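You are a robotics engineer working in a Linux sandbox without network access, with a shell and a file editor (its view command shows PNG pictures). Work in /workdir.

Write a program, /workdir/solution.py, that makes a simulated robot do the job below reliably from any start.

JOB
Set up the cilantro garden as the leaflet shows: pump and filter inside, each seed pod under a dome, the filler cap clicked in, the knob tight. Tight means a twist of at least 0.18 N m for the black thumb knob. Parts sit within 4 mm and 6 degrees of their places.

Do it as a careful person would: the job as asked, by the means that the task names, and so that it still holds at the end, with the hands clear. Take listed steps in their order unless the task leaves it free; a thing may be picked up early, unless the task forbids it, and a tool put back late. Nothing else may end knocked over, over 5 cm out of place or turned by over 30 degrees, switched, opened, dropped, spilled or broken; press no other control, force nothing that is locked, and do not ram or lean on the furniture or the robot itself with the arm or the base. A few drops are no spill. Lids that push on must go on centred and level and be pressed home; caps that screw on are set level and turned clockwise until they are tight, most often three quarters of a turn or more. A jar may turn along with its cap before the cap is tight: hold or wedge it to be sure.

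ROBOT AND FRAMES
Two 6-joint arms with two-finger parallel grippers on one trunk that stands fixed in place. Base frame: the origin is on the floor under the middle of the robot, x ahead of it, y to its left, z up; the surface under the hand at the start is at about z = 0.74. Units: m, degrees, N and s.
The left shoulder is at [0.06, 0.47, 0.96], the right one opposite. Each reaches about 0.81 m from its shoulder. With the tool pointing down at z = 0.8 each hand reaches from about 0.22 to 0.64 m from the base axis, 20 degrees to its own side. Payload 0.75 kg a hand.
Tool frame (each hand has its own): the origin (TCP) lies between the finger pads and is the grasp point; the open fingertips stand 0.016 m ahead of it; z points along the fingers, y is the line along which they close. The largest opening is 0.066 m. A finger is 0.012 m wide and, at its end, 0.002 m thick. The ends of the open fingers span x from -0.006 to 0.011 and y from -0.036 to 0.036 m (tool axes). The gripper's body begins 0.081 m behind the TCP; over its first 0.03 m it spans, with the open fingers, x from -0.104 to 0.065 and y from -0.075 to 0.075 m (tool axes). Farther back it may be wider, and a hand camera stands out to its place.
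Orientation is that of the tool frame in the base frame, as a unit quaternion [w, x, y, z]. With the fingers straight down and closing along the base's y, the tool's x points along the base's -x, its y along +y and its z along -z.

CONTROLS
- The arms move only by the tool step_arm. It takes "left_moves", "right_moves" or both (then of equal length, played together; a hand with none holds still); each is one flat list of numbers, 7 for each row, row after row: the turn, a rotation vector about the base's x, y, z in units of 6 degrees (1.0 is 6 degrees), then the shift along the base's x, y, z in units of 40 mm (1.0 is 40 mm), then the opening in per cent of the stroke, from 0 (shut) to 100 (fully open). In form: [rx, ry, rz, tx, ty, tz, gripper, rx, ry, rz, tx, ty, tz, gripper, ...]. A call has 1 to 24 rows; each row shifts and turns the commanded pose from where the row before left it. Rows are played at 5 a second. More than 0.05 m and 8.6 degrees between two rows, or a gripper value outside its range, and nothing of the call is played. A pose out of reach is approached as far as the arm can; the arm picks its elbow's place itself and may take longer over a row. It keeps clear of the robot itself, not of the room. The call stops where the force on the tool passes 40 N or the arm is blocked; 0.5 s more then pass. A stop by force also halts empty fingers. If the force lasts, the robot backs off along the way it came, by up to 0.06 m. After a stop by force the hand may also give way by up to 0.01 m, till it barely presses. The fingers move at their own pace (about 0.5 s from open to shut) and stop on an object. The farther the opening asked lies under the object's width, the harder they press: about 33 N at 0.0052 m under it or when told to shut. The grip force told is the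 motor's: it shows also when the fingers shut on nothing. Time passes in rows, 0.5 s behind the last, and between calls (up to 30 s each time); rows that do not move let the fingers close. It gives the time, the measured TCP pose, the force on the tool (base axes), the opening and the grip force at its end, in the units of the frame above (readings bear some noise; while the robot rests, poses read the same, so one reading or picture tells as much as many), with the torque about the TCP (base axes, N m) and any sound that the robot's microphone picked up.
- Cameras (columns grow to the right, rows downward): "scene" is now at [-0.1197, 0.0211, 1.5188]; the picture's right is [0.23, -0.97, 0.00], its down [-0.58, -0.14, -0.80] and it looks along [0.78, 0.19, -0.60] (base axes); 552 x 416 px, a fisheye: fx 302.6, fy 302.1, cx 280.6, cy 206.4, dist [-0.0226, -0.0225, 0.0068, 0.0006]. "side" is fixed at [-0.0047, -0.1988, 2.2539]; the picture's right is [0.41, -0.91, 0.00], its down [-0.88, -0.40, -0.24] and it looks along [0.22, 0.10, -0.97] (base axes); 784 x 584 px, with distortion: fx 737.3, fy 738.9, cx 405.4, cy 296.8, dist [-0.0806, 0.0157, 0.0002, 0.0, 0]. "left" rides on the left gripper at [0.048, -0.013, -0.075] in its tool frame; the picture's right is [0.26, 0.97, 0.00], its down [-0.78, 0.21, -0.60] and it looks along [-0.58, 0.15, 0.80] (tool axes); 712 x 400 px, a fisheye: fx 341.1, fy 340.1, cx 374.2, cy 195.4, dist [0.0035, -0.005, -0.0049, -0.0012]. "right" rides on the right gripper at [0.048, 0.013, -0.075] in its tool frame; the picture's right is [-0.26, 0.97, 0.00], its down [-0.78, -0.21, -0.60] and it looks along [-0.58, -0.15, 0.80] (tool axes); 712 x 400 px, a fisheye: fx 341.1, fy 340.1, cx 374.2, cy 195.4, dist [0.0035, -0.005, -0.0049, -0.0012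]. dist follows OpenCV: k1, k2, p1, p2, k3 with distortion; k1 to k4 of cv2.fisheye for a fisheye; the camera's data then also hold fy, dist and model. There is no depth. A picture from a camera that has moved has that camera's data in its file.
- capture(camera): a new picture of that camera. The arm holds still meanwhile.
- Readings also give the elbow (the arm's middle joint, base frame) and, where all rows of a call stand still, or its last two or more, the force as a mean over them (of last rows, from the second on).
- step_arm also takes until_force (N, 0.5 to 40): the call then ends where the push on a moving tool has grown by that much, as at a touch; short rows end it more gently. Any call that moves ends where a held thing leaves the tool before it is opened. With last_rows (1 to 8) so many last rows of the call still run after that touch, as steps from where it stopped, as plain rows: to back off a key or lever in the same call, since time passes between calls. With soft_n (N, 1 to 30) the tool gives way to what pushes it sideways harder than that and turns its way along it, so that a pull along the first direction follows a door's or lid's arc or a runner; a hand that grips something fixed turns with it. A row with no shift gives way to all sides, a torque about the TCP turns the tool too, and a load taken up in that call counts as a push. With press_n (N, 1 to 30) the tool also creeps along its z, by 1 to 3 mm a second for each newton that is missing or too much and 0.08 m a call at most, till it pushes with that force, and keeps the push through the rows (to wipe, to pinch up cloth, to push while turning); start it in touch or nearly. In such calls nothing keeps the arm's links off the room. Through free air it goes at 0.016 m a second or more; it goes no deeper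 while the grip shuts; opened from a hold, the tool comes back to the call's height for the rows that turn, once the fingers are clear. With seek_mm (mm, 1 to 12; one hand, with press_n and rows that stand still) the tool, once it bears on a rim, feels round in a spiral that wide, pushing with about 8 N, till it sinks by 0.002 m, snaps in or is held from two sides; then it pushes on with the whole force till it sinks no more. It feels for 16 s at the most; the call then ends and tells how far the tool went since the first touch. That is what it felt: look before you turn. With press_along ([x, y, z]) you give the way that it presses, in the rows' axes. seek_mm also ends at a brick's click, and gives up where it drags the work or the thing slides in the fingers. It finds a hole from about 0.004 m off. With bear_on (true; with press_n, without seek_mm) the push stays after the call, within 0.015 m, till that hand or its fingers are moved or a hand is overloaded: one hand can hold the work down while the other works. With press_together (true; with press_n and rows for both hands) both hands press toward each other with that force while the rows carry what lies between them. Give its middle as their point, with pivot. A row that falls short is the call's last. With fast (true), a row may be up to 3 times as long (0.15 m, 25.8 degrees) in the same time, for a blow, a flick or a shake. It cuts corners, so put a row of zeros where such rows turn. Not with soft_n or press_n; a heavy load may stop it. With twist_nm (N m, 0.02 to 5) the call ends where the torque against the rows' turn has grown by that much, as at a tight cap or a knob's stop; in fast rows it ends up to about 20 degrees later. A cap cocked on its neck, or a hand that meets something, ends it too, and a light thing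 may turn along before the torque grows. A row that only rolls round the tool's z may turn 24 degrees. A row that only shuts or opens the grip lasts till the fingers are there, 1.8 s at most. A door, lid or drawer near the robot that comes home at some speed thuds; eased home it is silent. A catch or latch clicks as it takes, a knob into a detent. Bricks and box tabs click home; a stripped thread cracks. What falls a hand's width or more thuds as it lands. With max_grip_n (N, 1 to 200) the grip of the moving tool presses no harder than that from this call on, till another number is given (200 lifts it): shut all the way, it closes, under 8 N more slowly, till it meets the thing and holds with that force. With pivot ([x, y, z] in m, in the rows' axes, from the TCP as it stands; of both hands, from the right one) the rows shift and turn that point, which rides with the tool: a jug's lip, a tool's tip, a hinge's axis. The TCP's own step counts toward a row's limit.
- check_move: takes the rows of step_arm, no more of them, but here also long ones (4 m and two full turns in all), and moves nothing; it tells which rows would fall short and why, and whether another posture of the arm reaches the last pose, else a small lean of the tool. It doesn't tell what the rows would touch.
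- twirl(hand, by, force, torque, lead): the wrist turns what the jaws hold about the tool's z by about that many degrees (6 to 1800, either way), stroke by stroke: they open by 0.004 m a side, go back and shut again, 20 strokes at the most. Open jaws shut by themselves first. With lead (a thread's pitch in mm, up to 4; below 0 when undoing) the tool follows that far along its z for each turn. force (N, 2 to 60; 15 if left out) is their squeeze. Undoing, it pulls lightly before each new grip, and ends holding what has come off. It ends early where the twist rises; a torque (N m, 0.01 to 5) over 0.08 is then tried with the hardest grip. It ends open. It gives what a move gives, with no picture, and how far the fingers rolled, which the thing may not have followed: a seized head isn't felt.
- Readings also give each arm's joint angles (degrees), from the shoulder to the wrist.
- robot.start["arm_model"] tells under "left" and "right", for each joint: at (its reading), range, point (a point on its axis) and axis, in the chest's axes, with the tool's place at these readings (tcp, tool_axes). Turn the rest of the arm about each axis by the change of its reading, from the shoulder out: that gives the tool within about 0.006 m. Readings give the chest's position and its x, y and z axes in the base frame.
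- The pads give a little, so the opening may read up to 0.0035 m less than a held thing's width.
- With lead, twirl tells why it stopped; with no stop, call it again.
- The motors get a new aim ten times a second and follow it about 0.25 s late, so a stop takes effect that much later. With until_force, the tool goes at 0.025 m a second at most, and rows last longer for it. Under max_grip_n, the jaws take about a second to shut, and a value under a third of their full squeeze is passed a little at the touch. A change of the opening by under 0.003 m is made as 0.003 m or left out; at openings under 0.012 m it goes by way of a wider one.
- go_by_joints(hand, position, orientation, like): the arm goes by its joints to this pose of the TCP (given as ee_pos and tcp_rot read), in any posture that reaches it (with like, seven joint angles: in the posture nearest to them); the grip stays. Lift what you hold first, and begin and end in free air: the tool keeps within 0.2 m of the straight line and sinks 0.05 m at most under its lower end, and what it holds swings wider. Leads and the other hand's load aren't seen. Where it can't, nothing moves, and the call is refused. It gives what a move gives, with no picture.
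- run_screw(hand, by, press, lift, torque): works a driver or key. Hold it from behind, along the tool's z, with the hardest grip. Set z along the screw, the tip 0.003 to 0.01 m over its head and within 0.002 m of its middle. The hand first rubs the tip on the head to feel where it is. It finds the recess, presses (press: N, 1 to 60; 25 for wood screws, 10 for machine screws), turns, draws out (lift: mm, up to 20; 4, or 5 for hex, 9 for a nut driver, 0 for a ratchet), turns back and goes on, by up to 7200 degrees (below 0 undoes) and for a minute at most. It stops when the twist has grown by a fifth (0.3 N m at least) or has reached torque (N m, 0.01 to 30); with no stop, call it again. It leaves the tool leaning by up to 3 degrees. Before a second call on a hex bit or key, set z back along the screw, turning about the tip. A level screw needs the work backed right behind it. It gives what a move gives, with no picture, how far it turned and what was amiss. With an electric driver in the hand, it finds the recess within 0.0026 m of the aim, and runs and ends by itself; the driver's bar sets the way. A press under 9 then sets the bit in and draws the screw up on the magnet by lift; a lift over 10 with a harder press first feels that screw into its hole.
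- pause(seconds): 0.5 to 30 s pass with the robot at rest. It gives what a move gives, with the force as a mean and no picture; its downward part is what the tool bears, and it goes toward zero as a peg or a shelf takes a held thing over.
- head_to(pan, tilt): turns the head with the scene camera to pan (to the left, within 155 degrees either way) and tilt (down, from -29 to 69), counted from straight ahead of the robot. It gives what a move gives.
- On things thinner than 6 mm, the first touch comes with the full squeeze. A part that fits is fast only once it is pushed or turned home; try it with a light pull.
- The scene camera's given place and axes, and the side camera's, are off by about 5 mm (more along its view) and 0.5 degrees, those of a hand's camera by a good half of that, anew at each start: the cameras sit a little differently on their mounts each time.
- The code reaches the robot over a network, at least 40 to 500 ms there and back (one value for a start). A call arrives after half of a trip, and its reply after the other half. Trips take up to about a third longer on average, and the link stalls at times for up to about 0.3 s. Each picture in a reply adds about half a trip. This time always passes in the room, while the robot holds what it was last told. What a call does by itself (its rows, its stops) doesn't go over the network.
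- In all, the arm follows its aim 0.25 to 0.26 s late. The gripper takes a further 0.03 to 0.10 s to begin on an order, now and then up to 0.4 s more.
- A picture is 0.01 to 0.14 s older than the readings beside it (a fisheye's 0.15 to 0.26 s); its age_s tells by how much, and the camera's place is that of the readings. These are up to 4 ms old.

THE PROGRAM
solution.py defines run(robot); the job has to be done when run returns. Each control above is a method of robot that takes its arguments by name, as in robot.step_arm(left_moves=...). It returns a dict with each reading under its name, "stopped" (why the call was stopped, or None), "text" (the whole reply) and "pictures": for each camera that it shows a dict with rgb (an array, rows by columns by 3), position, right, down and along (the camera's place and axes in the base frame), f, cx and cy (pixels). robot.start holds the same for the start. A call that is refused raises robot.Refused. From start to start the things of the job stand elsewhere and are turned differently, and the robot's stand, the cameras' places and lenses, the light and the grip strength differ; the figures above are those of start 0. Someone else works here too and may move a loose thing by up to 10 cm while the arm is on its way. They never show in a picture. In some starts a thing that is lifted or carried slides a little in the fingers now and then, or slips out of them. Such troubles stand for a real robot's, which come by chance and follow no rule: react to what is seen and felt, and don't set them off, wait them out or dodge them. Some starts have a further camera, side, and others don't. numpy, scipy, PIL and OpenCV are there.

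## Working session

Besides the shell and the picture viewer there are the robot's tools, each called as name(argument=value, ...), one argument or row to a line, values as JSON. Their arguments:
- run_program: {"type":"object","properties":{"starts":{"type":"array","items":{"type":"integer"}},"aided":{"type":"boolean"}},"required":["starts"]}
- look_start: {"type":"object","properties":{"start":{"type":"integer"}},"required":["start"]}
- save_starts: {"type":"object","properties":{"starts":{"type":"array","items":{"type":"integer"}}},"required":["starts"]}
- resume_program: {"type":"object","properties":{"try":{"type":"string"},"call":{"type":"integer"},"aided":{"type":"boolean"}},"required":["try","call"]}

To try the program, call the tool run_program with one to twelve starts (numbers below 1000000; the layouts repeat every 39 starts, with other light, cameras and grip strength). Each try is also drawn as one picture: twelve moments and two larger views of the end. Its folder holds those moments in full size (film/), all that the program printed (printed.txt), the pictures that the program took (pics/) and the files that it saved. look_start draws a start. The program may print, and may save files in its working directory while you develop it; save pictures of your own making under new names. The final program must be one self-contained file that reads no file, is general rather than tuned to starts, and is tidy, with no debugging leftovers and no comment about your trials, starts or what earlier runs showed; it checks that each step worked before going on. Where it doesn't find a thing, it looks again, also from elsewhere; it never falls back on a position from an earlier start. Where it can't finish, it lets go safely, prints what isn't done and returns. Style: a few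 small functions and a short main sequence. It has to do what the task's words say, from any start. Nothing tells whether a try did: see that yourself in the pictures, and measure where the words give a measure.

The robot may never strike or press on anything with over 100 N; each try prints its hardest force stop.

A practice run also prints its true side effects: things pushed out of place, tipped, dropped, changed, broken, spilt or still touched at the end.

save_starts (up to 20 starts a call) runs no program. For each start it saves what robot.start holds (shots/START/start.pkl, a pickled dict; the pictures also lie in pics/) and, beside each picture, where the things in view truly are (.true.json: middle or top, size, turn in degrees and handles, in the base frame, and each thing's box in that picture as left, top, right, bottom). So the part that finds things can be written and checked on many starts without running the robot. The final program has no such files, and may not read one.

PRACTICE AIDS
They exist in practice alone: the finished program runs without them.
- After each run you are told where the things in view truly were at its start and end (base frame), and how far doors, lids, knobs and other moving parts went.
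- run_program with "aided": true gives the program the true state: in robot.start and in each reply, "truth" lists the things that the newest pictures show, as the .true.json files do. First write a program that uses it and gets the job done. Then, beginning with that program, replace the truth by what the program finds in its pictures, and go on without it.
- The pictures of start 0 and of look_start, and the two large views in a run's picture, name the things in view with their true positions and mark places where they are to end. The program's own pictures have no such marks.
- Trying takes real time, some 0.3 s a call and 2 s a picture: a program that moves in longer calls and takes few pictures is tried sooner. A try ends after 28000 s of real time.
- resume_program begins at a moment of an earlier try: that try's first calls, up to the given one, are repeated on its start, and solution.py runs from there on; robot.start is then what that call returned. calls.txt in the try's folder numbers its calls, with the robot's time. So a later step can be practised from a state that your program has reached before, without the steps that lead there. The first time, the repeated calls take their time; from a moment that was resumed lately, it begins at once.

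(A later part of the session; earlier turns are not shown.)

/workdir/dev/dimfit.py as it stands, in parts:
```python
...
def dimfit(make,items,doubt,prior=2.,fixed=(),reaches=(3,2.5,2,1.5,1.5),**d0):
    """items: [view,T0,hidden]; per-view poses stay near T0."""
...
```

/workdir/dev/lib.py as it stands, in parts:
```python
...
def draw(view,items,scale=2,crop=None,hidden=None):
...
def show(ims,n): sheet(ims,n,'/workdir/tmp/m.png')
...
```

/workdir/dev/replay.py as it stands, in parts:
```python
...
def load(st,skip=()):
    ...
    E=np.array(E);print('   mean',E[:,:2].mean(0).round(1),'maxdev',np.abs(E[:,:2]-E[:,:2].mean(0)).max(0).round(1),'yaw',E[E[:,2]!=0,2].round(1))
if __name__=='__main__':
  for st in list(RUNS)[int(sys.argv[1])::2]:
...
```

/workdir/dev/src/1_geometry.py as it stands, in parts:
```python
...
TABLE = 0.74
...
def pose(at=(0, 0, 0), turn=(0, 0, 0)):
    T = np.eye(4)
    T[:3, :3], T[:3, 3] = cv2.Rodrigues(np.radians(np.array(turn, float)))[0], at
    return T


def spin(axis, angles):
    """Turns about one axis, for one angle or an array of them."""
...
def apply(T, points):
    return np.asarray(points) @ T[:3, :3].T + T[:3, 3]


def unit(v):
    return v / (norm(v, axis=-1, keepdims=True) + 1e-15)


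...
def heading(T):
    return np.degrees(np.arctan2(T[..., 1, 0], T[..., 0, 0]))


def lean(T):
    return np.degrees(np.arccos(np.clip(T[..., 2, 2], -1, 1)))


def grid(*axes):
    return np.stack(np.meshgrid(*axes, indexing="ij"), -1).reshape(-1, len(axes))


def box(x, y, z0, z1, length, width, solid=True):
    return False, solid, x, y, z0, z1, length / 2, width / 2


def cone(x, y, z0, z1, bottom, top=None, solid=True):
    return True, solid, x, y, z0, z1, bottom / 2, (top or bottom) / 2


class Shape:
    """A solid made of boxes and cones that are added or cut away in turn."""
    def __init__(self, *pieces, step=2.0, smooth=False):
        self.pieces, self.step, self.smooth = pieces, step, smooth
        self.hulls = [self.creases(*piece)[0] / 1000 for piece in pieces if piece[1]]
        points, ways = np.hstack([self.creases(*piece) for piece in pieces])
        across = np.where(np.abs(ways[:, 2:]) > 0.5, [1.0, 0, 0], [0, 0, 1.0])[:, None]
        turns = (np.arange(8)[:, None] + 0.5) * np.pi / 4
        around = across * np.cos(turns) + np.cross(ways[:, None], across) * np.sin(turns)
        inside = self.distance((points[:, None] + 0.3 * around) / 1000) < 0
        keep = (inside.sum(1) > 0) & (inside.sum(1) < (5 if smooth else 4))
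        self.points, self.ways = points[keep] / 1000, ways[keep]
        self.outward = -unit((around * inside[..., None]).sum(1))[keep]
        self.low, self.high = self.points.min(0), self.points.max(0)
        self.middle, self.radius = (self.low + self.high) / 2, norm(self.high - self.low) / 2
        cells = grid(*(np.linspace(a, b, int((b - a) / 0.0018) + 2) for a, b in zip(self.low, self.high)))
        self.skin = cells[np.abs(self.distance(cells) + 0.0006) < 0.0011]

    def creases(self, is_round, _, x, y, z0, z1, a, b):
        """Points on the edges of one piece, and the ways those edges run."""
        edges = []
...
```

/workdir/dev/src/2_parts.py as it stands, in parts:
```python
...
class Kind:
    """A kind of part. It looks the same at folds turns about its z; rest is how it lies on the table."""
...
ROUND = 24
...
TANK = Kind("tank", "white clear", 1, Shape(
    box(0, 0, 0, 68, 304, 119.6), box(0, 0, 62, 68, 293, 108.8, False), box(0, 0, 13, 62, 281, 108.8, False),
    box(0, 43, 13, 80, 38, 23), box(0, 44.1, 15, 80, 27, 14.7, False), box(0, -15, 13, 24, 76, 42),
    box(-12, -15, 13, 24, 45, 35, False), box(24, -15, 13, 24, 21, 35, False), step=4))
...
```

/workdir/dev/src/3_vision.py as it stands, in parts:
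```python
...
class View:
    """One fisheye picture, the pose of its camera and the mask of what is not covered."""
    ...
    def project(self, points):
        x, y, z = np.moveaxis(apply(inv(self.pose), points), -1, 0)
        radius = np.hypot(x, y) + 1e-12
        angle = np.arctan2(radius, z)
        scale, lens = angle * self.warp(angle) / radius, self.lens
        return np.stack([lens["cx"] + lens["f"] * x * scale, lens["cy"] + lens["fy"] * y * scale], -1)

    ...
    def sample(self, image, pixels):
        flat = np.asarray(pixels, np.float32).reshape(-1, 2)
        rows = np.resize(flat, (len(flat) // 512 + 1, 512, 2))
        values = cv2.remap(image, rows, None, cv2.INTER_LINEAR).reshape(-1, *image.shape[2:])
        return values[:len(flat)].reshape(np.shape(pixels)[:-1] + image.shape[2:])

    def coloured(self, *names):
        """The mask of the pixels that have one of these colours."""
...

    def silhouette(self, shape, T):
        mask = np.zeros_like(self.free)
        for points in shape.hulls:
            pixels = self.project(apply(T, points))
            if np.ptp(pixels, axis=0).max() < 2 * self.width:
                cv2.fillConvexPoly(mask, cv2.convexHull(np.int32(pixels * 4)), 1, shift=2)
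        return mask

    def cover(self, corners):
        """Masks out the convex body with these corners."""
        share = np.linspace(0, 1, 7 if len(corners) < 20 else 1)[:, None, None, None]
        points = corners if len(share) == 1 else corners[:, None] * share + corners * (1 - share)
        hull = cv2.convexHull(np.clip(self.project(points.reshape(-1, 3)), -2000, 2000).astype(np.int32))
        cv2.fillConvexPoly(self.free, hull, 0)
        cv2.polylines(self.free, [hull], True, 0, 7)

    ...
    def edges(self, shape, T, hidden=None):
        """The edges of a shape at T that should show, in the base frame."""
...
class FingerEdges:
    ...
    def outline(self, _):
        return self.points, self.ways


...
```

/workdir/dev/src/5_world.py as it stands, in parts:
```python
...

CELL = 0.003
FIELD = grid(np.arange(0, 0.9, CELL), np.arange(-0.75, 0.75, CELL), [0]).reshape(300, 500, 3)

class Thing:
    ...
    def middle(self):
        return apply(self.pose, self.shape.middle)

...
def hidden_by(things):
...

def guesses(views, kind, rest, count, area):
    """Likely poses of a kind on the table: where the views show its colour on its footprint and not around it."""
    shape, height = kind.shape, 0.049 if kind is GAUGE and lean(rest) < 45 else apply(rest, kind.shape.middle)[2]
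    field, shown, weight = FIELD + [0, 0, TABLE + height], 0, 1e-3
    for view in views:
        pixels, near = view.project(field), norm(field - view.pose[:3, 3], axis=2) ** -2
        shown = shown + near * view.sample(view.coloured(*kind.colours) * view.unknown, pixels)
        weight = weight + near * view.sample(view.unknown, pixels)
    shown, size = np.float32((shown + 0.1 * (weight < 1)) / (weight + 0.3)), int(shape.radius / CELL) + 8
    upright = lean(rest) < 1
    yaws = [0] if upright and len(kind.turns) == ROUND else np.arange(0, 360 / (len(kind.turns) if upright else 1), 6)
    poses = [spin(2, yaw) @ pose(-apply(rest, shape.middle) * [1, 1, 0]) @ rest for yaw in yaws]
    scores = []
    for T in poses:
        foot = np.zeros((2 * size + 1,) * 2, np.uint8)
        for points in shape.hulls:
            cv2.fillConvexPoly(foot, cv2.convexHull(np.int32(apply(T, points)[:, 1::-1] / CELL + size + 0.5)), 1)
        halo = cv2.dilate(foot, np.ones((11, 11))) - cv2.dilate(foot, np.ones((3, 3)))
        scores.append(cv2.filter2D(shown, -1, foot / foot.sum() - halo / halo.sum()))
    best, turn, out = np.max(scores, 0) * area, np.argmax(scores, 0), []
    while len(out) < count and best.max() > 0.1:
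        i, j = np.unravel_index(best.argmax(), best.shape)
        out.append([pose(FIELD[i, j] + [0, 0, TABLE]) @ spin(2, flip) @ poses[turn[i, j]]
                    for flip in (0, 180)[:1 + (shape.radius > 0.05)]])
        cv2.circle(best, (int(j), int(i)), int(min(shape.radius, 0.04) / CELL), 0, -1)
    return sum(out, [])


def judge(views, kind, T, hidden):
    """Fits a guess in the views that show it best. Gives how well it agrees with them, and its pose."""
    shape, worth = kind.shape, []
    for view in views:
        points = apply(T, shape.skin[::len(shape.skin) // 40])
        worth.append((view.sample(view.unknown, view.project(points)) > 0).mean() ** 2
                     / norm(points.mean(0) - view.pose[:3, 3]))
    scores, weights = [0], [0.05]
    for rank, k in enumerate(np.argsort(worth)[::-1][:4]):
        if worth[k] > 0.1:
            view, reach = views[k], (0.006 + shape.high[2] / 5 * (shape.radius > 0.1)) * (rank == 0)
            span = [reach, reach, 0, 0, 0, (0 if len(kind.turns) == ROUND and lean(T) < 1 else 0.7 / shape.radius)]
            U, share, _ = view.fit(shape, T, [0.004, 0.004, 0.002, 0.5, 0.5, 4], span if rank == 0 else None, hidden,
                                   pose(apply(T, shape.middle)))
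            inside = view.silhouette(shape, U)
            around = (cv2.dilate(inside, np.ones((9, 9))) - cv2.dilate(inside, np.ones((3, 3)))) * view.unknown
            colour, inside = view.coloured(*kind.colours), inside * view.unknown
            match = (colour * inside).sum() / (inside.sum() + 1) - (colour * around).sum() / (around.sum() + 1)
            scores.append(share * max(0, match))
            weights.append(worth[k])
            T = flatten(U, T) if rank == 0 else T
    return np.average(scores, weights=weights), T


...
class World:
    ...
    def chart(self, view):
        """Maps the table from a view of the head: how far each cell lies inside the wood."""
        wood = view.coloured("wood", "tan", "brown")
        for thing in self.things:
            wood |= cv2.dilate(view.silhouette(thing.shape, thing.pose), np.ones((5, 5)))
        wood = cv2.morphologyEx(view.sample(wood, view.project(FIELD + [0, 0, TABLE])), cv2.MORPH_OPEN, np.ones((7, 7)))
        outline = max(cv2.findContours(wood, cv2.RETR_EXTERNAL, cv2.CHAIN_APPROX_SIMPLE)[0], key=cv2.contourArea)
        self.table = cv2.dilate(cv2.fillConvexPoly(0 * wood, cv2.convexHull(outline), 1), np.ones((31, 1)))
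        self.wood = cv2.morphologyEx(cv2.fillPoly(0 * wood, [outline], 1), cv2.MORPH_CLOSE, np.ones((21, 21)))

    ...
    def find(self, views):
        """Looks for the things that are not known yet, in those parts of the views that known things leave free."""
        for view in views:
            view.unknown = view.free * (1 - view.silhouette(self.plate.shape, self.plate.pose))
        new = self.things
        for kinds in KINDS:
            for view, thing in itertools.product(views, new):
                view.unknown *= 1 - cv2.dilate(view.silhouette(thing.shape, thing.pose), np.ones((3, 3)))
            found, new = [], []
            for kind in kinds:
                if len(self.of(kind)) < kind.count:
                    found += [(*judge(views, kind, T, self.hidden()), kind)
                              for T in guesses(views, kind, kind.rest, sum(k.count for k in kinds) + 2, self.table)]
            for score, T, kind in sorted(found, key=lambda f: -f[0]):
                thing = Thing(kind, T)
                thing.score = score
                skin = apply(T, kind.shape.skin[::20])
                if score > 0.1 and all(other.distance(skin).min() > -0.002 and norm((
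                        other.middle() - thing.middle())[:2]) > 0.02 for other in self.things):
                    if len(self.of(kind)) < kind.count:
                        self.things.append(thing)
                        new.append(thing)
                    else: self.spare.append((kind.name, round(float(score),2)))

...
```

```bash
cd /workdir/dev; . ~/.env
python - <<'E'
p='src/5_world.py';s=open(p).read()
a=s.index('def guesses');b=s.index('def judge')
s=s[:a]+'''def colour_map(views, colours, z):
    """The share of the views that show each cell of the field, at this height, in one of these colours."""
    field, shown, weight = FIELD + [0, 0, z], 0, 0.3
    for view in views:
        pixels, near = view.project(field), norm(field - view.pose[:3, 3], axis=2) ** -2
        shown = shown + near * view.sample(view.coloured(*colours) * view.unknown, pixels)
        weight = weight + near * view.sample(view.unknown, pixels)
    return np.float32((shown + 0.1) / weight)


def guesses(views, kind, rest, count, area):
    """Likely poses of a kind on the table: where the views show its colour on its footprint and not around it."""
    shape, upright = kind.shape, lean(rest) < 1
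    heights = apply(rest, shape.hulls[-1 if kind is GAUGE else 0])[:, 2]
    shown = np.minimum(*(colour_map(views, kind.colours, TABLE + heights.min() + share * np.ptp(heights))
                         for share in (0.1, 0.9)))
    yaws = np.arange(0, 360 / (len(kind.turns) if upright else 1), 16 if len(kind.turns) == ROUND else 6)
    poses = spin(2, yaws) @ pose(-apply(rest, shape.middle) * [1, 1, 0]) @ rest
    scores, size = [], int(shape.radius / CELL) + 8
    for T in poses:
        foot = np.zeros((2 * size + 1,) * 2, np.uint8)
        for points in shape.hulls:
            cv2.fillConvexPoly(foot, cv2.convexHull(np.int32(apply(T, points)[:, 1::-1] / CELL + size + 0.5)), 1)
        halo = cv2.dilate(foot, np.ones((11, 11))) - cv2.dilate(foot, np.ones((3, 3)))
        scores.append(cv2.filter2D(shown, -1, foot / foot.sum() - halo / halo.sum()))
    best, turn, out = np.max(scores, 0) * area, np.argmax(scores, 0), []
    flips = [0] if len(yaws) == 1 else [0, 90 if upright and shape.radius < 0.05 else 180]
    while len(out) < count and best.max() > 0.08:
        i, j = np.unravel_index(best.argmax(), best.shape)
        out.append([pose(FIELD[i, j] + [0, 0, TABLE], (0, 0, flip)) @ poses[turn[i, j]] for flip in flips])
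        cv2.circle(best, (int(j), int(i)), int(min(shape.radius, 0.04) / CELL), 0, -1)
    return sum(out, [])


'''+s[b:]
s=s.replace("(0.006 + shape.high[2] / 5 * (shape.radius > 0.1)) * (rank == 0)","0.006 + shape.radius / 20")
open(p,'w').write(s)
E
python replay.py 0 > ../tmp/o0 2>&1 & python replay.py 1 > ../tmp/o1 2>&1; wait; cat ../tmp/o0 ../tmp/o1 | grep -v '^    \['
```

```text
4 52.2s 22 deck 0.70 tank 0.64 lamp 0.52 post 0.57 gaug 0.49 cap 0.74 filt 0.60 bask 0.69 bask 0.69 bask 0.69 pump 0.64 knob 0.57 bask 0.22 pod 0.53 pod 0.52 pod 0.49 pod 0.46 dome 0.41 dome 0.40 dome 0.36 dome 0.30 bloc 0.48 [('post', 0.31), ('post', 0.25), ('post', 0.31), ('post', 0.25)]
   mean [-0.6  1.1] maxdev [6.2 2.1] yaw [ 0.3  1.6 -1.8  0.2]
5 46.7s 22 deck 0.75 tank 0.64 lamp 0.59 post 0.56 gaug 0.42 cap 0.78 filt 0.76 bask 0.73 bask 0.71 bask 0.70 bask 0.67 knob 0.65 pump 0.65 pod 0.61 pod 0.60 pod 0.57 pod 0.55 dome 0.54 dome 0.50 dome 0.35 dome 0.10 bloc 0.44 [('lamp', 0.3), ('post', 0.35), ('post', 0.29), ('post', 0.36), ('post', 0.31)]
   mean [7.7 5.9] maxdev [ 22.  126.8] yaw [ 0.2 -0.8 -1.7 -0.4]
7 49.1s 21 deck 0.69 tank 0.70 lamp 0.62 post 0.65 gaug 0.47 cap 0.81 filt 0.59 bask 0.71 bask 0.64 bask 0.60 pump 0.56 bask 0.51 pod 0.70 pod 0.60 pod 0.59 pod 0.54 dome 0.55 dome 0.47 dome 0.45 dome 0.42 bloc 0.55 [('lamp', 0.36), ('lamp', 0.36)]
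   mean [ 0.4 -2. ] maxdev [1.8 1.5] yaw [ 0.2  0.9 -0.2  0.3]
48 45.1s 21 deck 0.63 tank 0.67 lamp 0.66 post 0.57 gaug 0.43 cap 0.64 filt 0.49 bask 0.71 bask 0.71 bask 0.69 pump 0.62 knob 0.60 bask 0.31 pod 0.67 pod 0.61 pod 0.41 dome 0.48 dome 0.30 dome 0.28 dome 0.28 bloc 0.46 [('lamp', 0.34), ('post', 0.34), ('post', 0.25), ('post', 0.29), ('post', 0.29)]
   mean [7.7 0.4] maxdev [56.6  6.4] yaw [0.  0.9 1.8 0.3]
2 48.8s 21 deck 0.72 tank 0.51 lamp 0.54 post 0.52 gaug 0.48 cap 0.90 filt 0.68 bask 0.70 bask 0.68 knob 0.67 bask 0.66 bask 0.65 pump 0.64 pod 0.61 pod 0.54 pod 0.51 dome 0.43 dome 0.42 dome 0.38 dome 0.29 bloc 0.41 [('post', 0.24), ('knob', 0.27), ('lamp', 0.39), ('post', 0.33), ('post', 0.24), ('knob', 0.27)]
   mean [19.9 -5.5] maxdev [285.3  36.4] yaw [ 0.1 -0.2 -0.5 -0.6]
6 47.5s 22 deck 0.73 tank 0.49 lamp 0.52 post 0.56 gaug 0.55 filt 0.80 cap 0.75 bask 0.76 bask 0.71 bask 0.71 pump 0.58 knob 0.52 bask 0.36 pod 0.58 pod 0.56 pod 0.55 pod 0.51 dome 0.42 dome 0.37 dome 0.37 dome 0.31 bloc 0.48 [('knob', 0.46), ('knob', 0.37), ('knob', 0.32), ('knob', 0.31), ('dome', 0.21), ('lamp', 0.28), ('lamp', 0.28)]
   mean [-1.9 -2. ] maxdev [2.2 1.6] yaw [ 0.1 -1.2 -0.  -0.6]
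47 49.4s 22 deck 0.67 tank 0.70 lamp 0.54 post 0.56 gaug 0.48 filt 0.67 cap 0.59 bask 0.73 bask 0.70 bask 0.68 pump 0.60 bask 0.58 knob 0.55 pod 0.63 pod 0.59 pod 0.59 pod 0.56 dome 0.55 dome 0.43 dome 0.41 dome 0.37 bloc 0.43 [('post', 0.33), ('post', 0.31), ('post', 0.31), ('post', 0.28), ('post', 0.34), ('post', 0.33), ('post', 0.31), ('post', 0.28)]
   mean [ 0.6 -3.5] maxdev [4.2 3.1] yaw [-0.2  0.3 -1.  -0.8]
```

```bash
cd /workdir/dev; . ~/.env
cat >> lib.py <<'E'
BY={k.name:k for ks in KINDS for k in ks}
def surveyed(st):
    Vs,Ts,wood=pickle.load(open(f'/workdir/tmp/sv_{st}.pkl','rb'));V=[]
    for lens,T,free in Vs: v=View(lens);v.pose=T;v.free=free;V.append(v)
    return V,[Thing(BY[n],T) for n,T in Ts],wood
E
cat > a.py <<'E'
from lib import *
ims=[];pl=Thing(PLATE,pose((0,0,.78)))
for st,ks in ((7,(0,1,4)),(48,(0,9,10)),(2,(0,9,10)),(5,(0,8,11))):
    V,T,wood=surveyed(st)
    for k in ks:
        v=V[k];im=draw(v,[(t.shape,t.pose) for t in T],1.3 if k==0 else 1)
        e=v.project(np.array([[.18,y,.825] for y in np.linspace(-.6,.6,120)]))*(1.3 if k==0 else 1)
        for u in e: cv2.circle(im,tuple(int(x) for x in u),1,(255,0,0),-1)
        ims.append(im[:400,:712])
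show(ims,3)
E
python a.py
```

```text
(no output)
```

View /workdir/tmp/m.png

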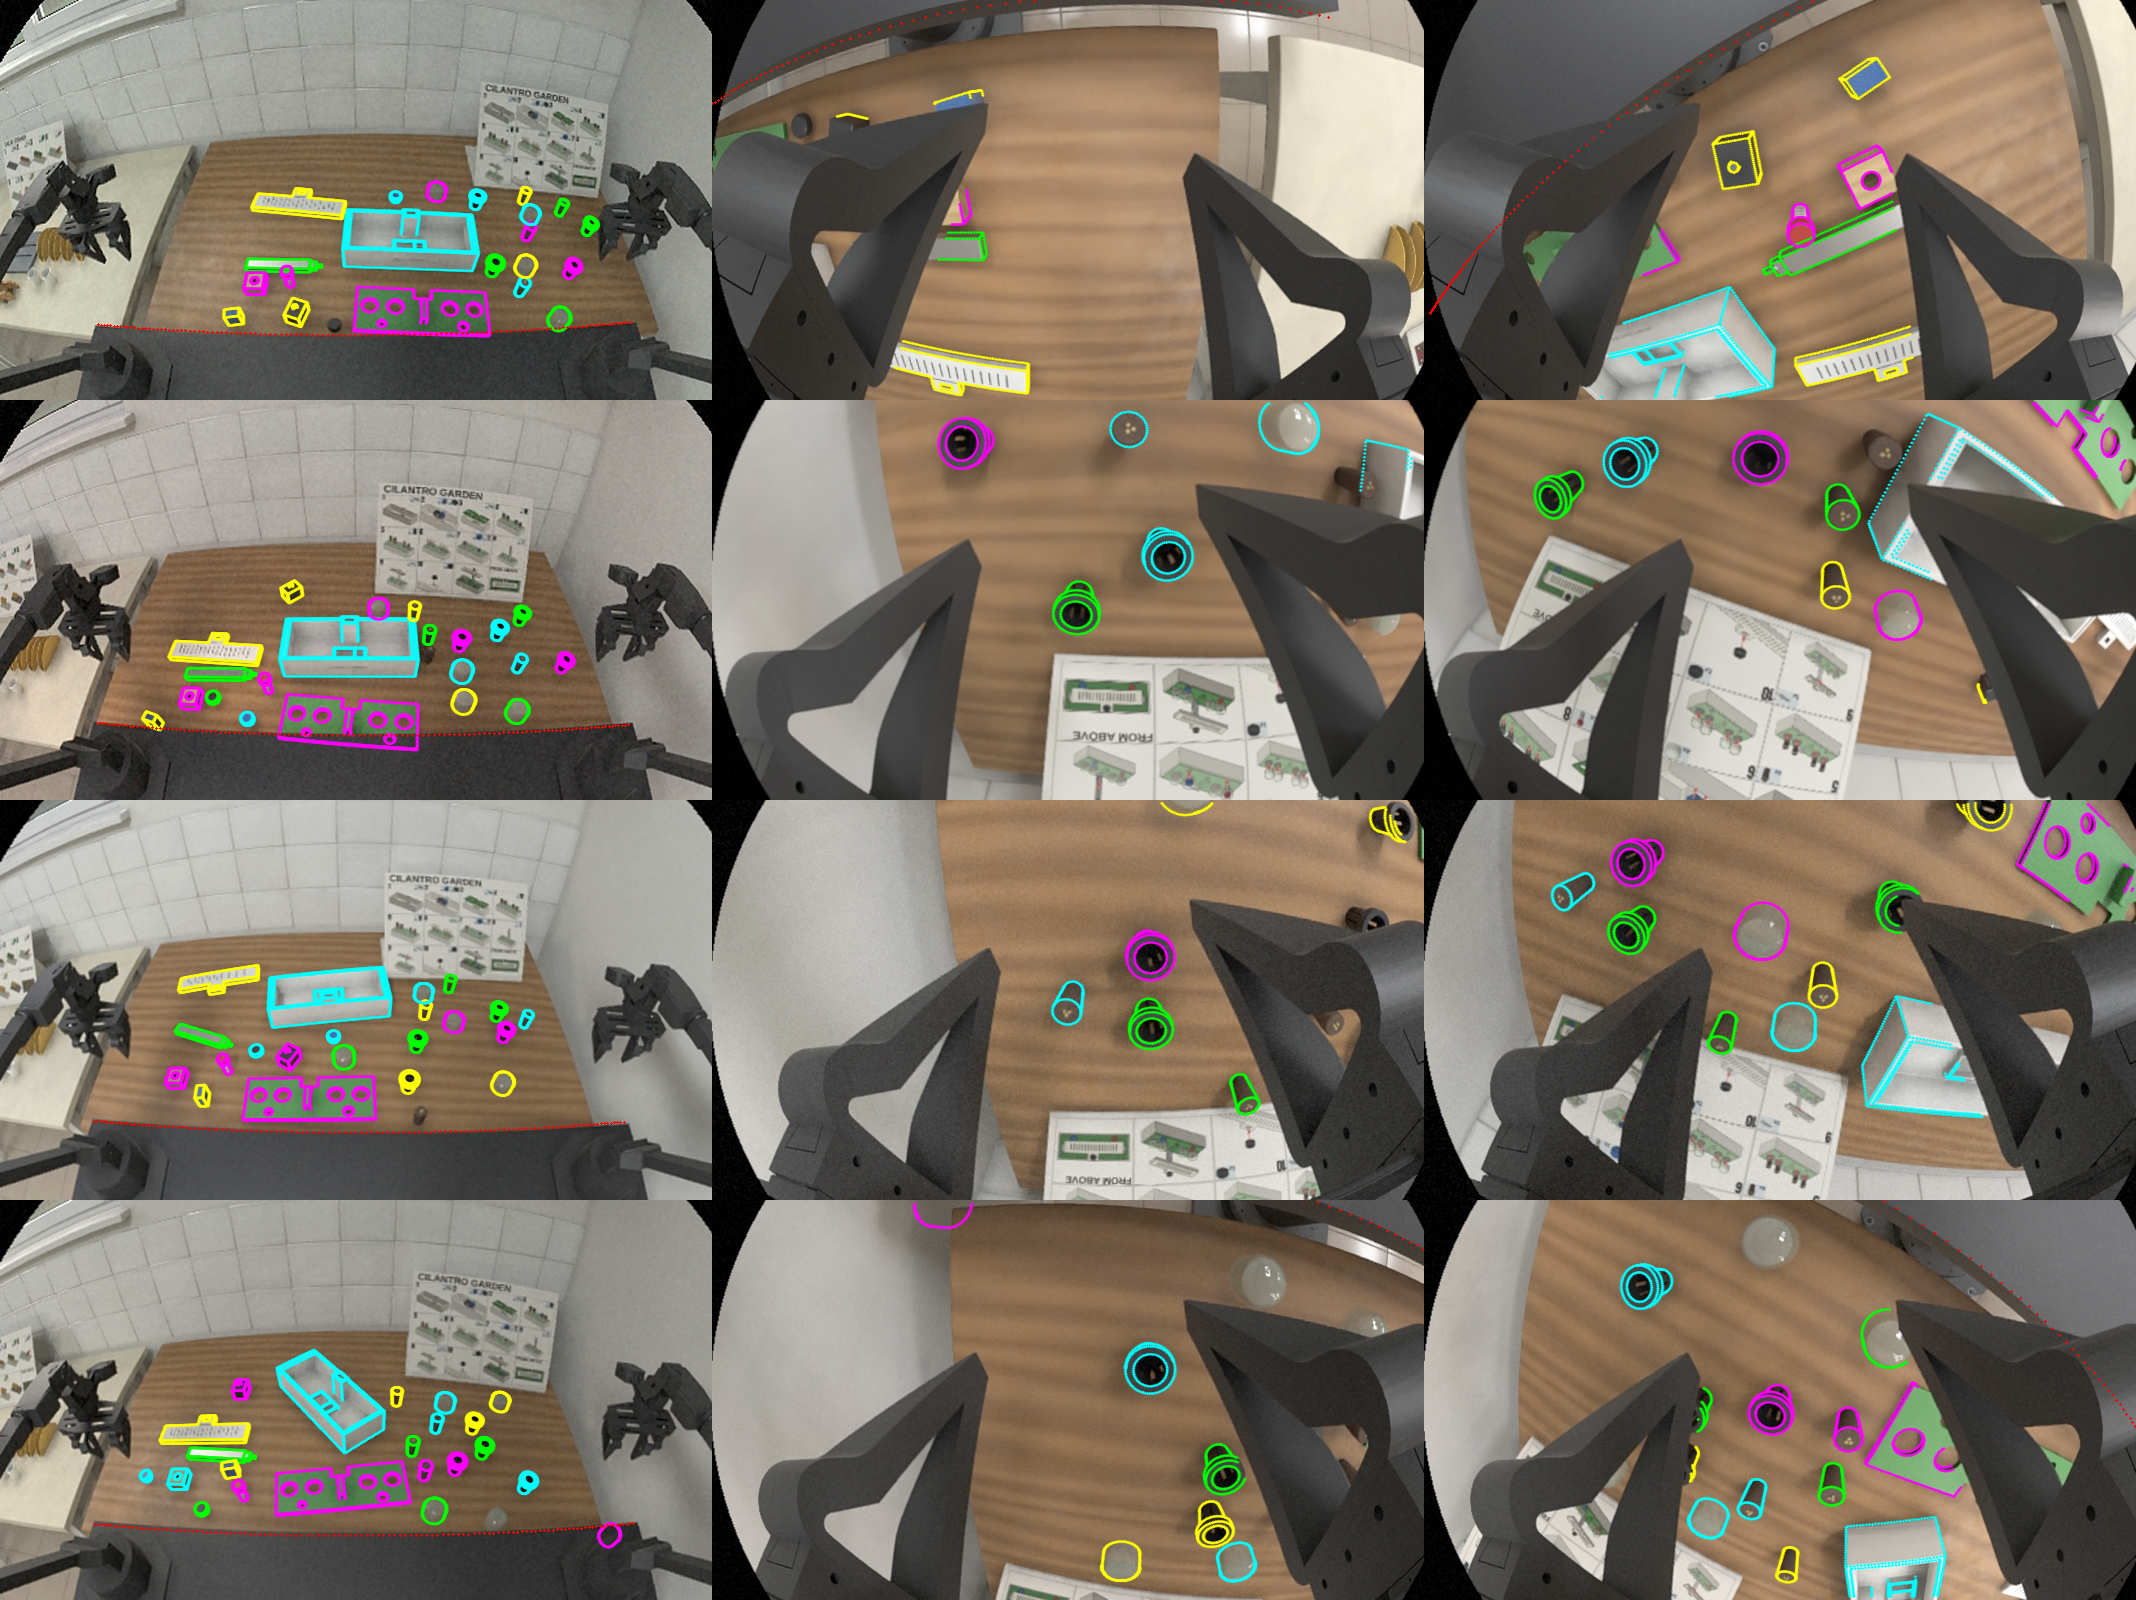

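```bash
cd /workdir/dev; . ~/.env
python - <<'E'
p='src/3_vision.py';s=open(p).read()
a=s.index('    def silhouette');b=s.index('    def cover')
s=s[:a]+'''    def silhouette(self, shape, T):
        mask, eye = np.zeros_like(self.free), self.pose[:3, 3]
        for points in shape.hulls:
            rays = apply(T, points) - eye
            rays = unit(rays[cv2.convexHull(np.float32(rays[:, :2] / np.minimum(rays[:, 2:], -0.005)), returnPoints=False)])
            rim = rays + (np.roll(rays, -1, 0) - rays) * np.arange(8)[:, None] / 8
            cv2.fillPoly(mask, [np.int32(self.project(eye + rim.reshape(-1, 3)) * 4)], 1, shift=2)
        return mask

'''+s[b:]
open(p,'w').write(s)
p='src/5_world.py';s=open(p).read()
s=s.replace("CELL = 0.003","CELL = 0.004").replace("grid(np.arange(0, 0.9, CELL), np.arange(-0.75, 0.75, CELL), [0]).reshape(300, 500, 3)","grid(0.12 + CELL * np.arange(190), CELL * np.arange(-180, 180), [0]).reshape(190, 360, 3)")
s=s.replace("np.ones((11, 11))) - cv2","np.ones((9, 9))) - cv2").replace("np.ones((31, 1))","np.ones((25, 1))")
s=s.replace("            view.unknown = view.free * (1 - view.silhouette(self.plate.shape, self.plate.pose))","            view.unknown = view.free * (1 - view.silhouette(PLATE.shape, self.plate.pose))")
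open(p,'w').write(s)
E
python replay.py 0 > ../tmp/o0 2>&1 & python replay.py 1 > ../tmp/o1 2>&1; wait; cat ../tmp/o0 ../tmp/o1 | grep -v '^    \[' | cut -c1-260
cat > fitdims.py <<'E'
from dimfit import *
def items(name,far,most=40,vis=.8,starts=(4,2,5,6,7,47,48)):
    it=[]
    for st in starts:
        V,T,_=SV[st]
        for t in T:
            if t.kind.name==name:
                h=hidden_by([u for u in T if u is not t])
                for v in V[1:]:
                    d=norm(t.middle()-v.pose[:3,3])
                    if d<far and len(v.edges(t.shape,t.pose,h)[0])>vis*len(t.shape.outline(apply(inv(t.pose),v.pose[:3,3]))[0]): it.append((d,[v,t.pose,h]))
    return [i for _,i in sorted(it,key=lambda x:x[0])[:most]]
SV={st:surveyed(st) for st in (4,2,5,6,7,47,48)}
def post(W=26,t=14,L=155,tw=18,tt=10,tl=14,d=6,sl=12): return Shape(box(0,t/2-7,0,L,W,t),box(0,t/2-7,L,L+tl,tw,tt),cone(0,t/2-7,L+tl,L+tl+sl,d),step=3)
def lamp(L=248,W=52,h=14,cy=-44,cw=44,cd=14,cz=14,hx=19,hy=11): return Shape(box(0,cy,0,h,L,W),box(0,(cd+cy)/2,0,cz,cw,cd-cy),box(0,0,0,cz,hx,hy,False),step=3)
if __name__=='__main__':
  ims=[]
  for f,n,kw in ((post,'post',{}),(lamp,'lamp',{}),(knob,'knob',dict(d=21,z=4.5,D=30,h=16)),(cap,'cap',dict(d=20,z=8,D=28,h=19)),(gauge,'gauge',dict(d=16,z=42,D=24,h=56))):
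    sh,out=dimfit(f,items(n,.45,24,.55 if n=='lamp' else .8),[.004,.004,.0007,.3,.3,2],reaches=(4,4,3,2.5,2,1.5),**kw)
    for v,T,h,s in out[:(4 if n in('post','lamp') else 0)]: ims.append(draw(v,[(sh,T)],2,(500,330),h))
  show(ims,4)
E
python fitdims.py
```

```text
4 25.9s 21 deck 0.72 tank 0.64 lamp 0.53 post 0.58 gaug 0.49 cap 0.78 filt 0.21 bask 0.69 bask 0.69 bask 0.69 bask 0.68 knob 0.66 pump 0.64 pod 0.55 pod 0.53 pod 0.52 dome 0.39 dome 0.37 dome 0.35 dome 0.32 bloc 0.48 [('pump', 0.3), ('pump', 0.28), ('pump', 0.
   mean [12.8 -3.5] maxdev [212.8  69.7] yaw [ 0.3  1.5 28.6  0.2]
5 24.4s 22 deck 0.76 tank 0.65 lamp 0.59 post 0.28 gaug 0.41 cap 0.78 filt 0.76 bask 0.72 bask 0.71 bask 0.70 bask 0.67 knob 0.65 pump 0.65 pod 0.60 pod 0.60 pod 0.57 pod 0.55 dome 0.54 dome 0.50 dome 0.42 dome 0.39 bloc 0.44 [('lamp', 0.29), ('knob', 0.36), (
   mean [ 6.3 -2.5] maxdev [3.6 1.5] yaw [ 0.2 -0.7 -1.4 -0.4]
7 24.9s 21 deck 0.74 tank 0.71 lamp 0.63 post 0.68 gaug 0.47 cap 0.82 filt 0.63 bask 0.70 bask 0.63 bask 0.60 pump 0.53 bask 0.51 pod 0.66 pod 0.59 pod 0.58 pod 0.54 dome 0.55 dome 0.47 dome 0.45 dome 0.39 bloc 0.54 [('lamp', 0.36), ('post', 0.21), ('lamp', 0.
   mean [ 0.2 -1.8] maxdev [2.1 1.3] yaw [ 0.1  0.9 -0.3  0.4]
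48 22.9s 21 deck 0.69 tank 0.67 lamp 0.68 post 0.57 gaug 0.42 cap 0.89 filt 0.46 bask 0.71 bask 0.70 bask 0.69 pump 0.62 knob 0.58 bask 0.31 pod 0.67 pod 0.60 pod 0.40 dome 0.48 dome 0.29 dome 0.28 dome 0.27 bloc 0.47 [('post', 0.31), ('post', 0.3), ('lamp', 0
   mean [ 7.6 -0.2] maxdev [56.5  6. ] yaw [0.  0.9 1.8 0.3]
2 24.5s 21 deck 0.75 tank 0.51 lamp 0.56 post 0.16 gaug 0.48 cap 0.90 filt 0.68 bask 0.69 bask 0.68 bask 0.67 knob 0.67 bask 0.65 pump 0.64 pod 0.61 pod 0.54 pod 0.51 dome 0.42 dome 0.41 dome 0.39 dome 0.30 bloc 0.41 [('pump', 0.21), ('lamp', 0.41), ('pump', 0
   mean [19.9 -5.3] maxdev [285.4  36.4] yaw [ 0.1  0.1 -0.4 -0.6]
6 24.5s 22 deck 0.76 tank 0.48 lamp 0.55 post 0.57 gaug 0.52 cap 0.74 filt 0.25 bask 0.76 bask 0.71 bask 0.70 pump 0.59 knob 0.51 bask 0.36 pod 0.57 pod 0.55 pod 0.55 pod 0.51 dome 0.42 dome 0.38 dome 0.37 dome 0.31 bloc 0.49 [('knob', 0.36), ('knob', 0.29), (
   mean [-1.9 -1.6] maxdev [2.4 6.1] yaw [ 0.1 -1.2 24.5 -0.6]
47 26.1s 21 deck 0.70 tank 0.70 lamp 0.56 post 0.29 gaug 0.47 cap 0.60 filt 0.14 bask 0.73 bask 0.69 bask 0.67 pump 0.60 bask 0.58 knob 0.54 pod 0.63 pod 0.58 pod 0.57 dome 0.55 dome 0.43 dome 0.41 dome 0.39 bloc 0.43 [('pump', 0.22), ('pump', 0.21), ('pump', 
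   mean [ 3.2 -6.9] maxdev [36.  47.6] yaw [-0.1  0.3 36.7 -0.8]
post 11 0.74 W=26.5(0.15) t=13.9(0.45) L=150.3(0.56) tw=18.5(0.45) tt=9.6(1.09) tl=14.7(0.54) d=4.5(0.65) sl=14.6(0.60)
lamp 17 0.86 L=251.6(0.38) W=51.3(0.16) h=11.1(0.19) cy=-42.7(0.25) cw=44.9(0.24) cd=14.5(0.30) cz=13.1(0.28) hx=19.5(0.56) hy=10.9(0.44)
knob 14 0.82 d=21.2(1.47) z=5.2(0.83) D=30.0(0.19) h=15.1(0.80)
cap 17 0.96 d=19.0(1.09) z=6.7(0.69) D=28.4(0.16) h=18.2(0.62)
gauge 16 0.89 d=15.9(0.26) z=40.2(0.47) D=23.6(0.15) h=53.9(0.41)
```

View /workdir/tmp/m.png

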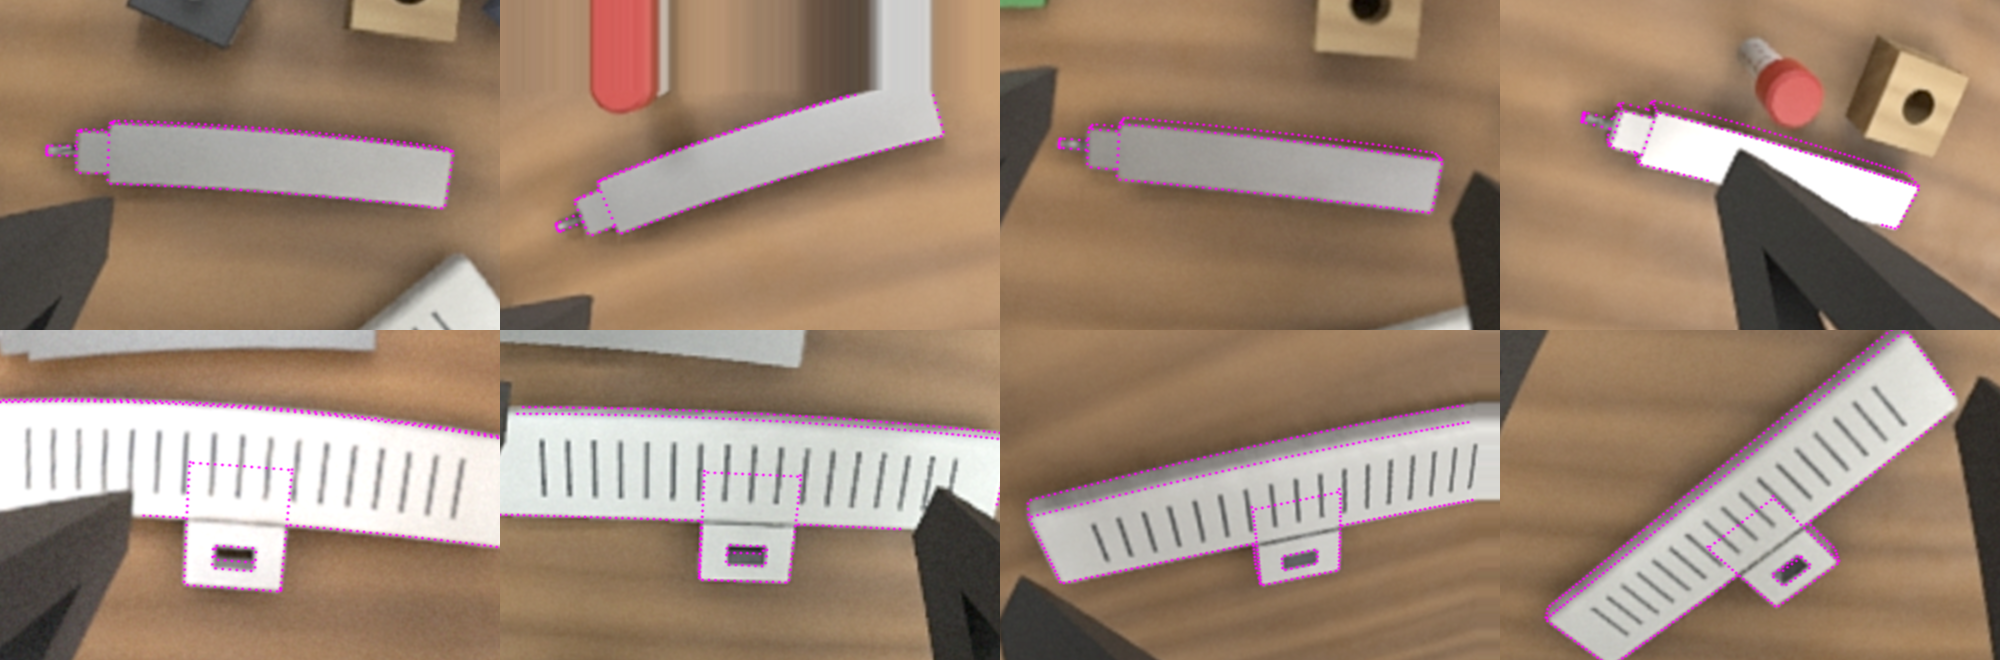

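```bash
cd /workdir/dev; . ~/.env
python - <<'E'
p='src/1_geometry.py';s=open(p).read()
s=s.replace("""        self.middle, self.radius = (self.low + self.high) / 2, norm(self.high - self.low) / 2
""","")
s=s.replace("""0.0006) < 0.0011]
""","""0.0006) < 0.0011]
        self.middle = self.skin.mean(0)
        self.radius = norm(self.points - self.middle, axis=1).max()
""")
s=s.replace("int((b - a) / 0.0018) + 2","int((b - a) / max(0.0018, step / 2500)) + 2")
open(p,'w').write(s)
p='src/2_parts.py';s=open(p).read()
a=s.index('GAUGE =');b=s.index('BLOCK =')
s=s[:a]+'''GAUGE = Kind("gauge", "red", ROUND, Shape(cone(0, 0, 0, 41, 16), cone(0, 0, 41, 55, 24)))
CAP = Kind("cap", "blue", ROUND, Shape(cone(0, 0, 0, 7.5, 20), cone(0, 0, 7.5, 18.5, 28.2)))
POST = Kind("post", "white clear", 2, Shape(
    box(0, 0, 0, 150, 26.2, 14), box(0, 0, 150, 164.3, 18.2, 10), cone(0, 0, 164.3, 179, 5), step=3),
    rest=pose((0, 0, 0.007), (90, 0, 0)))
LAMP = Kind("lamp", "white", 1, Shape(
    box(0, -42.5, 0, 11.5, 251, 51), box(0, -1.3, 0, 13.8, 44.5, 31.4), box(0, 0, 0, 13.8, 19.2, 11, False), step=3))
KNOB = Kind("knob", "dark", ROUND, Shape(cone(0, 0, 0, 5, 21), cone(0, 0, 5, 15.5, 30)))
'''+s[b:]
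open(p,'w').write(s)
p='src/5_world.py';s=open(p).read()
s=s.replace('''    shown = np.minimum(*(colour_map(views, kind.colours, TABLE + heights.min() + share * np.ptp(heights))
                         for share in (0.1, 0.9)))
''','''    shown = np.min([colour_map(views, kind.colours, TABLE + heights.min() + share * np.ptp(heights))
                    for share in ((0.1, 0.9) if kind is TANK else (0.35, 0.65))], 0)
''')
s=s.replace('''cv2.convexHull(np.int32(apply(T, points)[:, 1::-1] / CELL + size + 0.5)), 1)''','''cv2.convexHull(np.int32(8 * (apply(T, points)[:, 1::-1] / CELL + size))), 1, shift=3)''')
s=s.replace("[0, 90 if upright and shape.radius < 0.05 else 180]","[0, 45, 90, 135] if upright and shape.radius < 0.05 else [0, 180]")
s=s.replace("sum(k.count for k in kinds) + 2","sum(k.count for k in kinds) + kind.count + 1")
s=s.replace("        if worth[k] > 0.1:","        if worth[k] > 0.1 and (rank < 2 or max(scores) > 0.1):")
open(p,'w').write(s)
E
python replay.py 0 > ../tmp/o0 2>&1 & python replay.py 1 > ../tmp/o1 2>&1; wait; cat ../tmp/o0 ../tmp/o1 | grep -v '^    \[' | cut -c1-240
```

```text
4 29.0s 22 deck 0.72 tank 0.64 lamp 0.72 post 0.63 gaug 0.51 cap 0.78 filt 0.31 bask 0.69 bask 0.69 bask 0.69 bask 0.68 pump 0.67 knob 0.66 pod 0.55 pod 0.52 pod 0.52 pod 0.40 dome 0.38 dome 0.37 dome 0.37 dome 0.35 bloc 0.48 [('post', 0.21
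   mean [-1.2  1.2] maxdev [2.5 1.7] yaw [  0.3   0.9 -16.9   0.2]
5 34.0s 22 deck 0.76 tank 0.65 lamp 0.76 post 0.61 gaug 0.45 cap 0.78 filt 0.72 bask 0.72 bask 0.70 bask 0.70 bask 0.67 knob 0.66 pump 0.65 pod 0.60 pod 0.60 pod 0.56 pod 0.55 dome 0.54 dome 0.50 dome 0.42 dome 0.38 bloc 0.44 [('post', 0.26
   mean [ 6.1 -2.4] maxdev [3.2 1.5] yaw [ 0.2 -0.7 -1.  -0.4]
7 27.9s 21 deck 0.74 tank 0.70 lamp 0.80 post 0.80 gaug 0.54 cap 0.86 filt 0.64 bask 0.70 bask 0.63 bask 0.60 pump 0.54 bask 0.51 pod 0.70 pod 0.59 pod 0.58 pod 0.54 dome 0.54 dome 0.46 dome 0.44 dome 0.39 bloc 0.55 [('post', 0.22), ('pump'
   mean [ 0.3 -2.2] maxdev [1.8 1.6] yaw [ 0.1 -0.3  0.1  0.3]
48 27.9s 21 deck 0.69 tank 0.67 lamp 0.83 post 0.66 gaug 0.45 cap 0.89 filt 0.54 bask 0.71 bask 0.71 bask 0.69 bask 0.65 knob 0.61 pump 0.61 pod 0.67 pod 0.60 pod 0.41 dome 0.48 dome 0.30 dome 0.29 dome 0.27 bloc 0.47 [('knob', 0.25), ('pos
   mean [7.7 0.4] maxdev [56.6  6.4] yaw [0.  0.1 0.6 0.3]
2 30.2s 22 deck 0.74 tank 0.52 lamp 0.78 post 0.57 gaug 0.51 cap 0.91 filt 0.68 bask 0.73 knob 0.68 bask 0.68 bask 0.67 bask 0.65 pump 0.64 pod 0.61 pod 0.54 pod 0.51 pod 0.24 dome 0.42 dome 0.42 dome 0.39 dome 0.29 bloc 0.40 [('pump', 0.22
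   mean [ 0.8 -3.1] maxdev [2.8 1.8] yaw [ 0.2  0.1 -0.5 -0.6]
6 31.2s 21 deck 0.76 tank 0.50 lamp 0.76 post 0.63 gaug 0.58 filt 0.81 cap 0.77 bask 0.76 bask 0.70 pump 0.61 knob 0.52 bask 0.15 pod 0.57 pod 0.56 pod 0.55 pod 0.51 dome 0.42 dome 0.37 dome 0.34 dome 0.31 bloc 0.49 [('knob', 0.21)]
   mean [-4.  -5.7] maxdev [30.1 56.8] yaw [ 0.  -0.8 -0.2 -0.6]
47 29.0s 22 deck 0.70 tank 0.70 lamp 0.58 post 0.62 gaug 0.50 filt 0.66 cap 0.57 bask 0.73 bask 0.70 pump 0.60 bask 0.58 knob 0.56 bask 0.16 pod 0.63 pod 0.58 pod 0.57 pod 0.56 dome 0.55 dome 0.43 dome 0.41 dome 0.37 bloc 0.43 [('post', 0.3
   mean [ 0.8 -3.4] maxdev [3.8 3. ] yaw [-0.1  0.3 -1.5 -0.8]
```

```bash
cd /workdir/dev; . ~/.env
cat > a.py <<'E'
from lib import *
ims=[];pl=Thing(PLATE,pose((0,0,.78)))
for st,kind,before in ((7,KNOB,6),(48,POD,7),(6,BASKET,6),(4,FILTER,5)):
    V,T,wood=surveyed(st);known=[t for t in T if any(t.kind in k for k in KINDS[:before])]
    for v in V:
        v.unknown=v.free*(1-v.silhouette(PLATE.shape,pl.pose))
        for t in known: v.unknown*=1-cv2.dilate(v.silhouette(t.shape,t.pose),np.ones((3,3)))
    m=colour_map(V,kind.colours,TABLE+kind.shape.middle[2]);ims.append(cv2.resize(np.uint8(np.dstack([m,m,m*.8+.2*wood])*255)[::-1,::-1],None,fx=2.2,fy=2.2))
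    print(st,[(g[:2,3].round(2).tolist(),round(heading(g)),round(float(judge(V,kind,g,hidden_by(known+[pl]))[0]),2)) for g in guesses(V,kind,kind.rest,1 if kind is FILTER else 9,cv2.dilate(wood,np.ones((25,1))))])
show(ims,2)
E
python a.py
```

```text
7 [([0.27, 0.14], 0, 0.05), ([0.37, -0.53], 0, 0.01), ([0.52, -0.64], 0, 0.21), ([0.61, -0.3], 0, 0.07), ([0.25, 0.58], 0, 0.06), ([0.25, 0.55], 0, 0.06), ([0.24, 0.06], 0, 0.44), ([0.26, 0.16], 0, 0.08), ([0.53, -0.66], 0, 0.12)]
48 [([0.56, -0.13], 0, 0.6), ([0.39, -0.38], 0, 0.67), ([0.19, -0.46], 0, 0.0), ([0.19, -0.49], 0, 0.01), ([0.19, -0.42], 0, 0.01), ([0.47, -0.16], 0, 0.41), ([0.2, -0.51], 0, 0.03), ([0.46, -0.24], 0, 0.0), ([0.5, -0.34], 0, 0.0)]
6 [([0.32, 0.38], 0, 0.09), ([0.48, -0.47], 0, 0.76), ([0.55, -0.39], 0, 0.71), ([0.64, -0.12], 0, 0.04), ([0.6, -0.18], 0, 0.19), ([0.22, -0.52], 0, 0.01), ([0.21, -0.56], 0, 0.0), ([0.22, -0.45], 0, 0.03), ([0.22, -0.07], 0, 0.0)]
4 [([0.34, 0.51], 84, 0.25), ([0.34, 0.51], 129, 0.07), ([0.34, 0.51], 174, 0.09), ([0.34, 0.51], -141, 0.31)]
```

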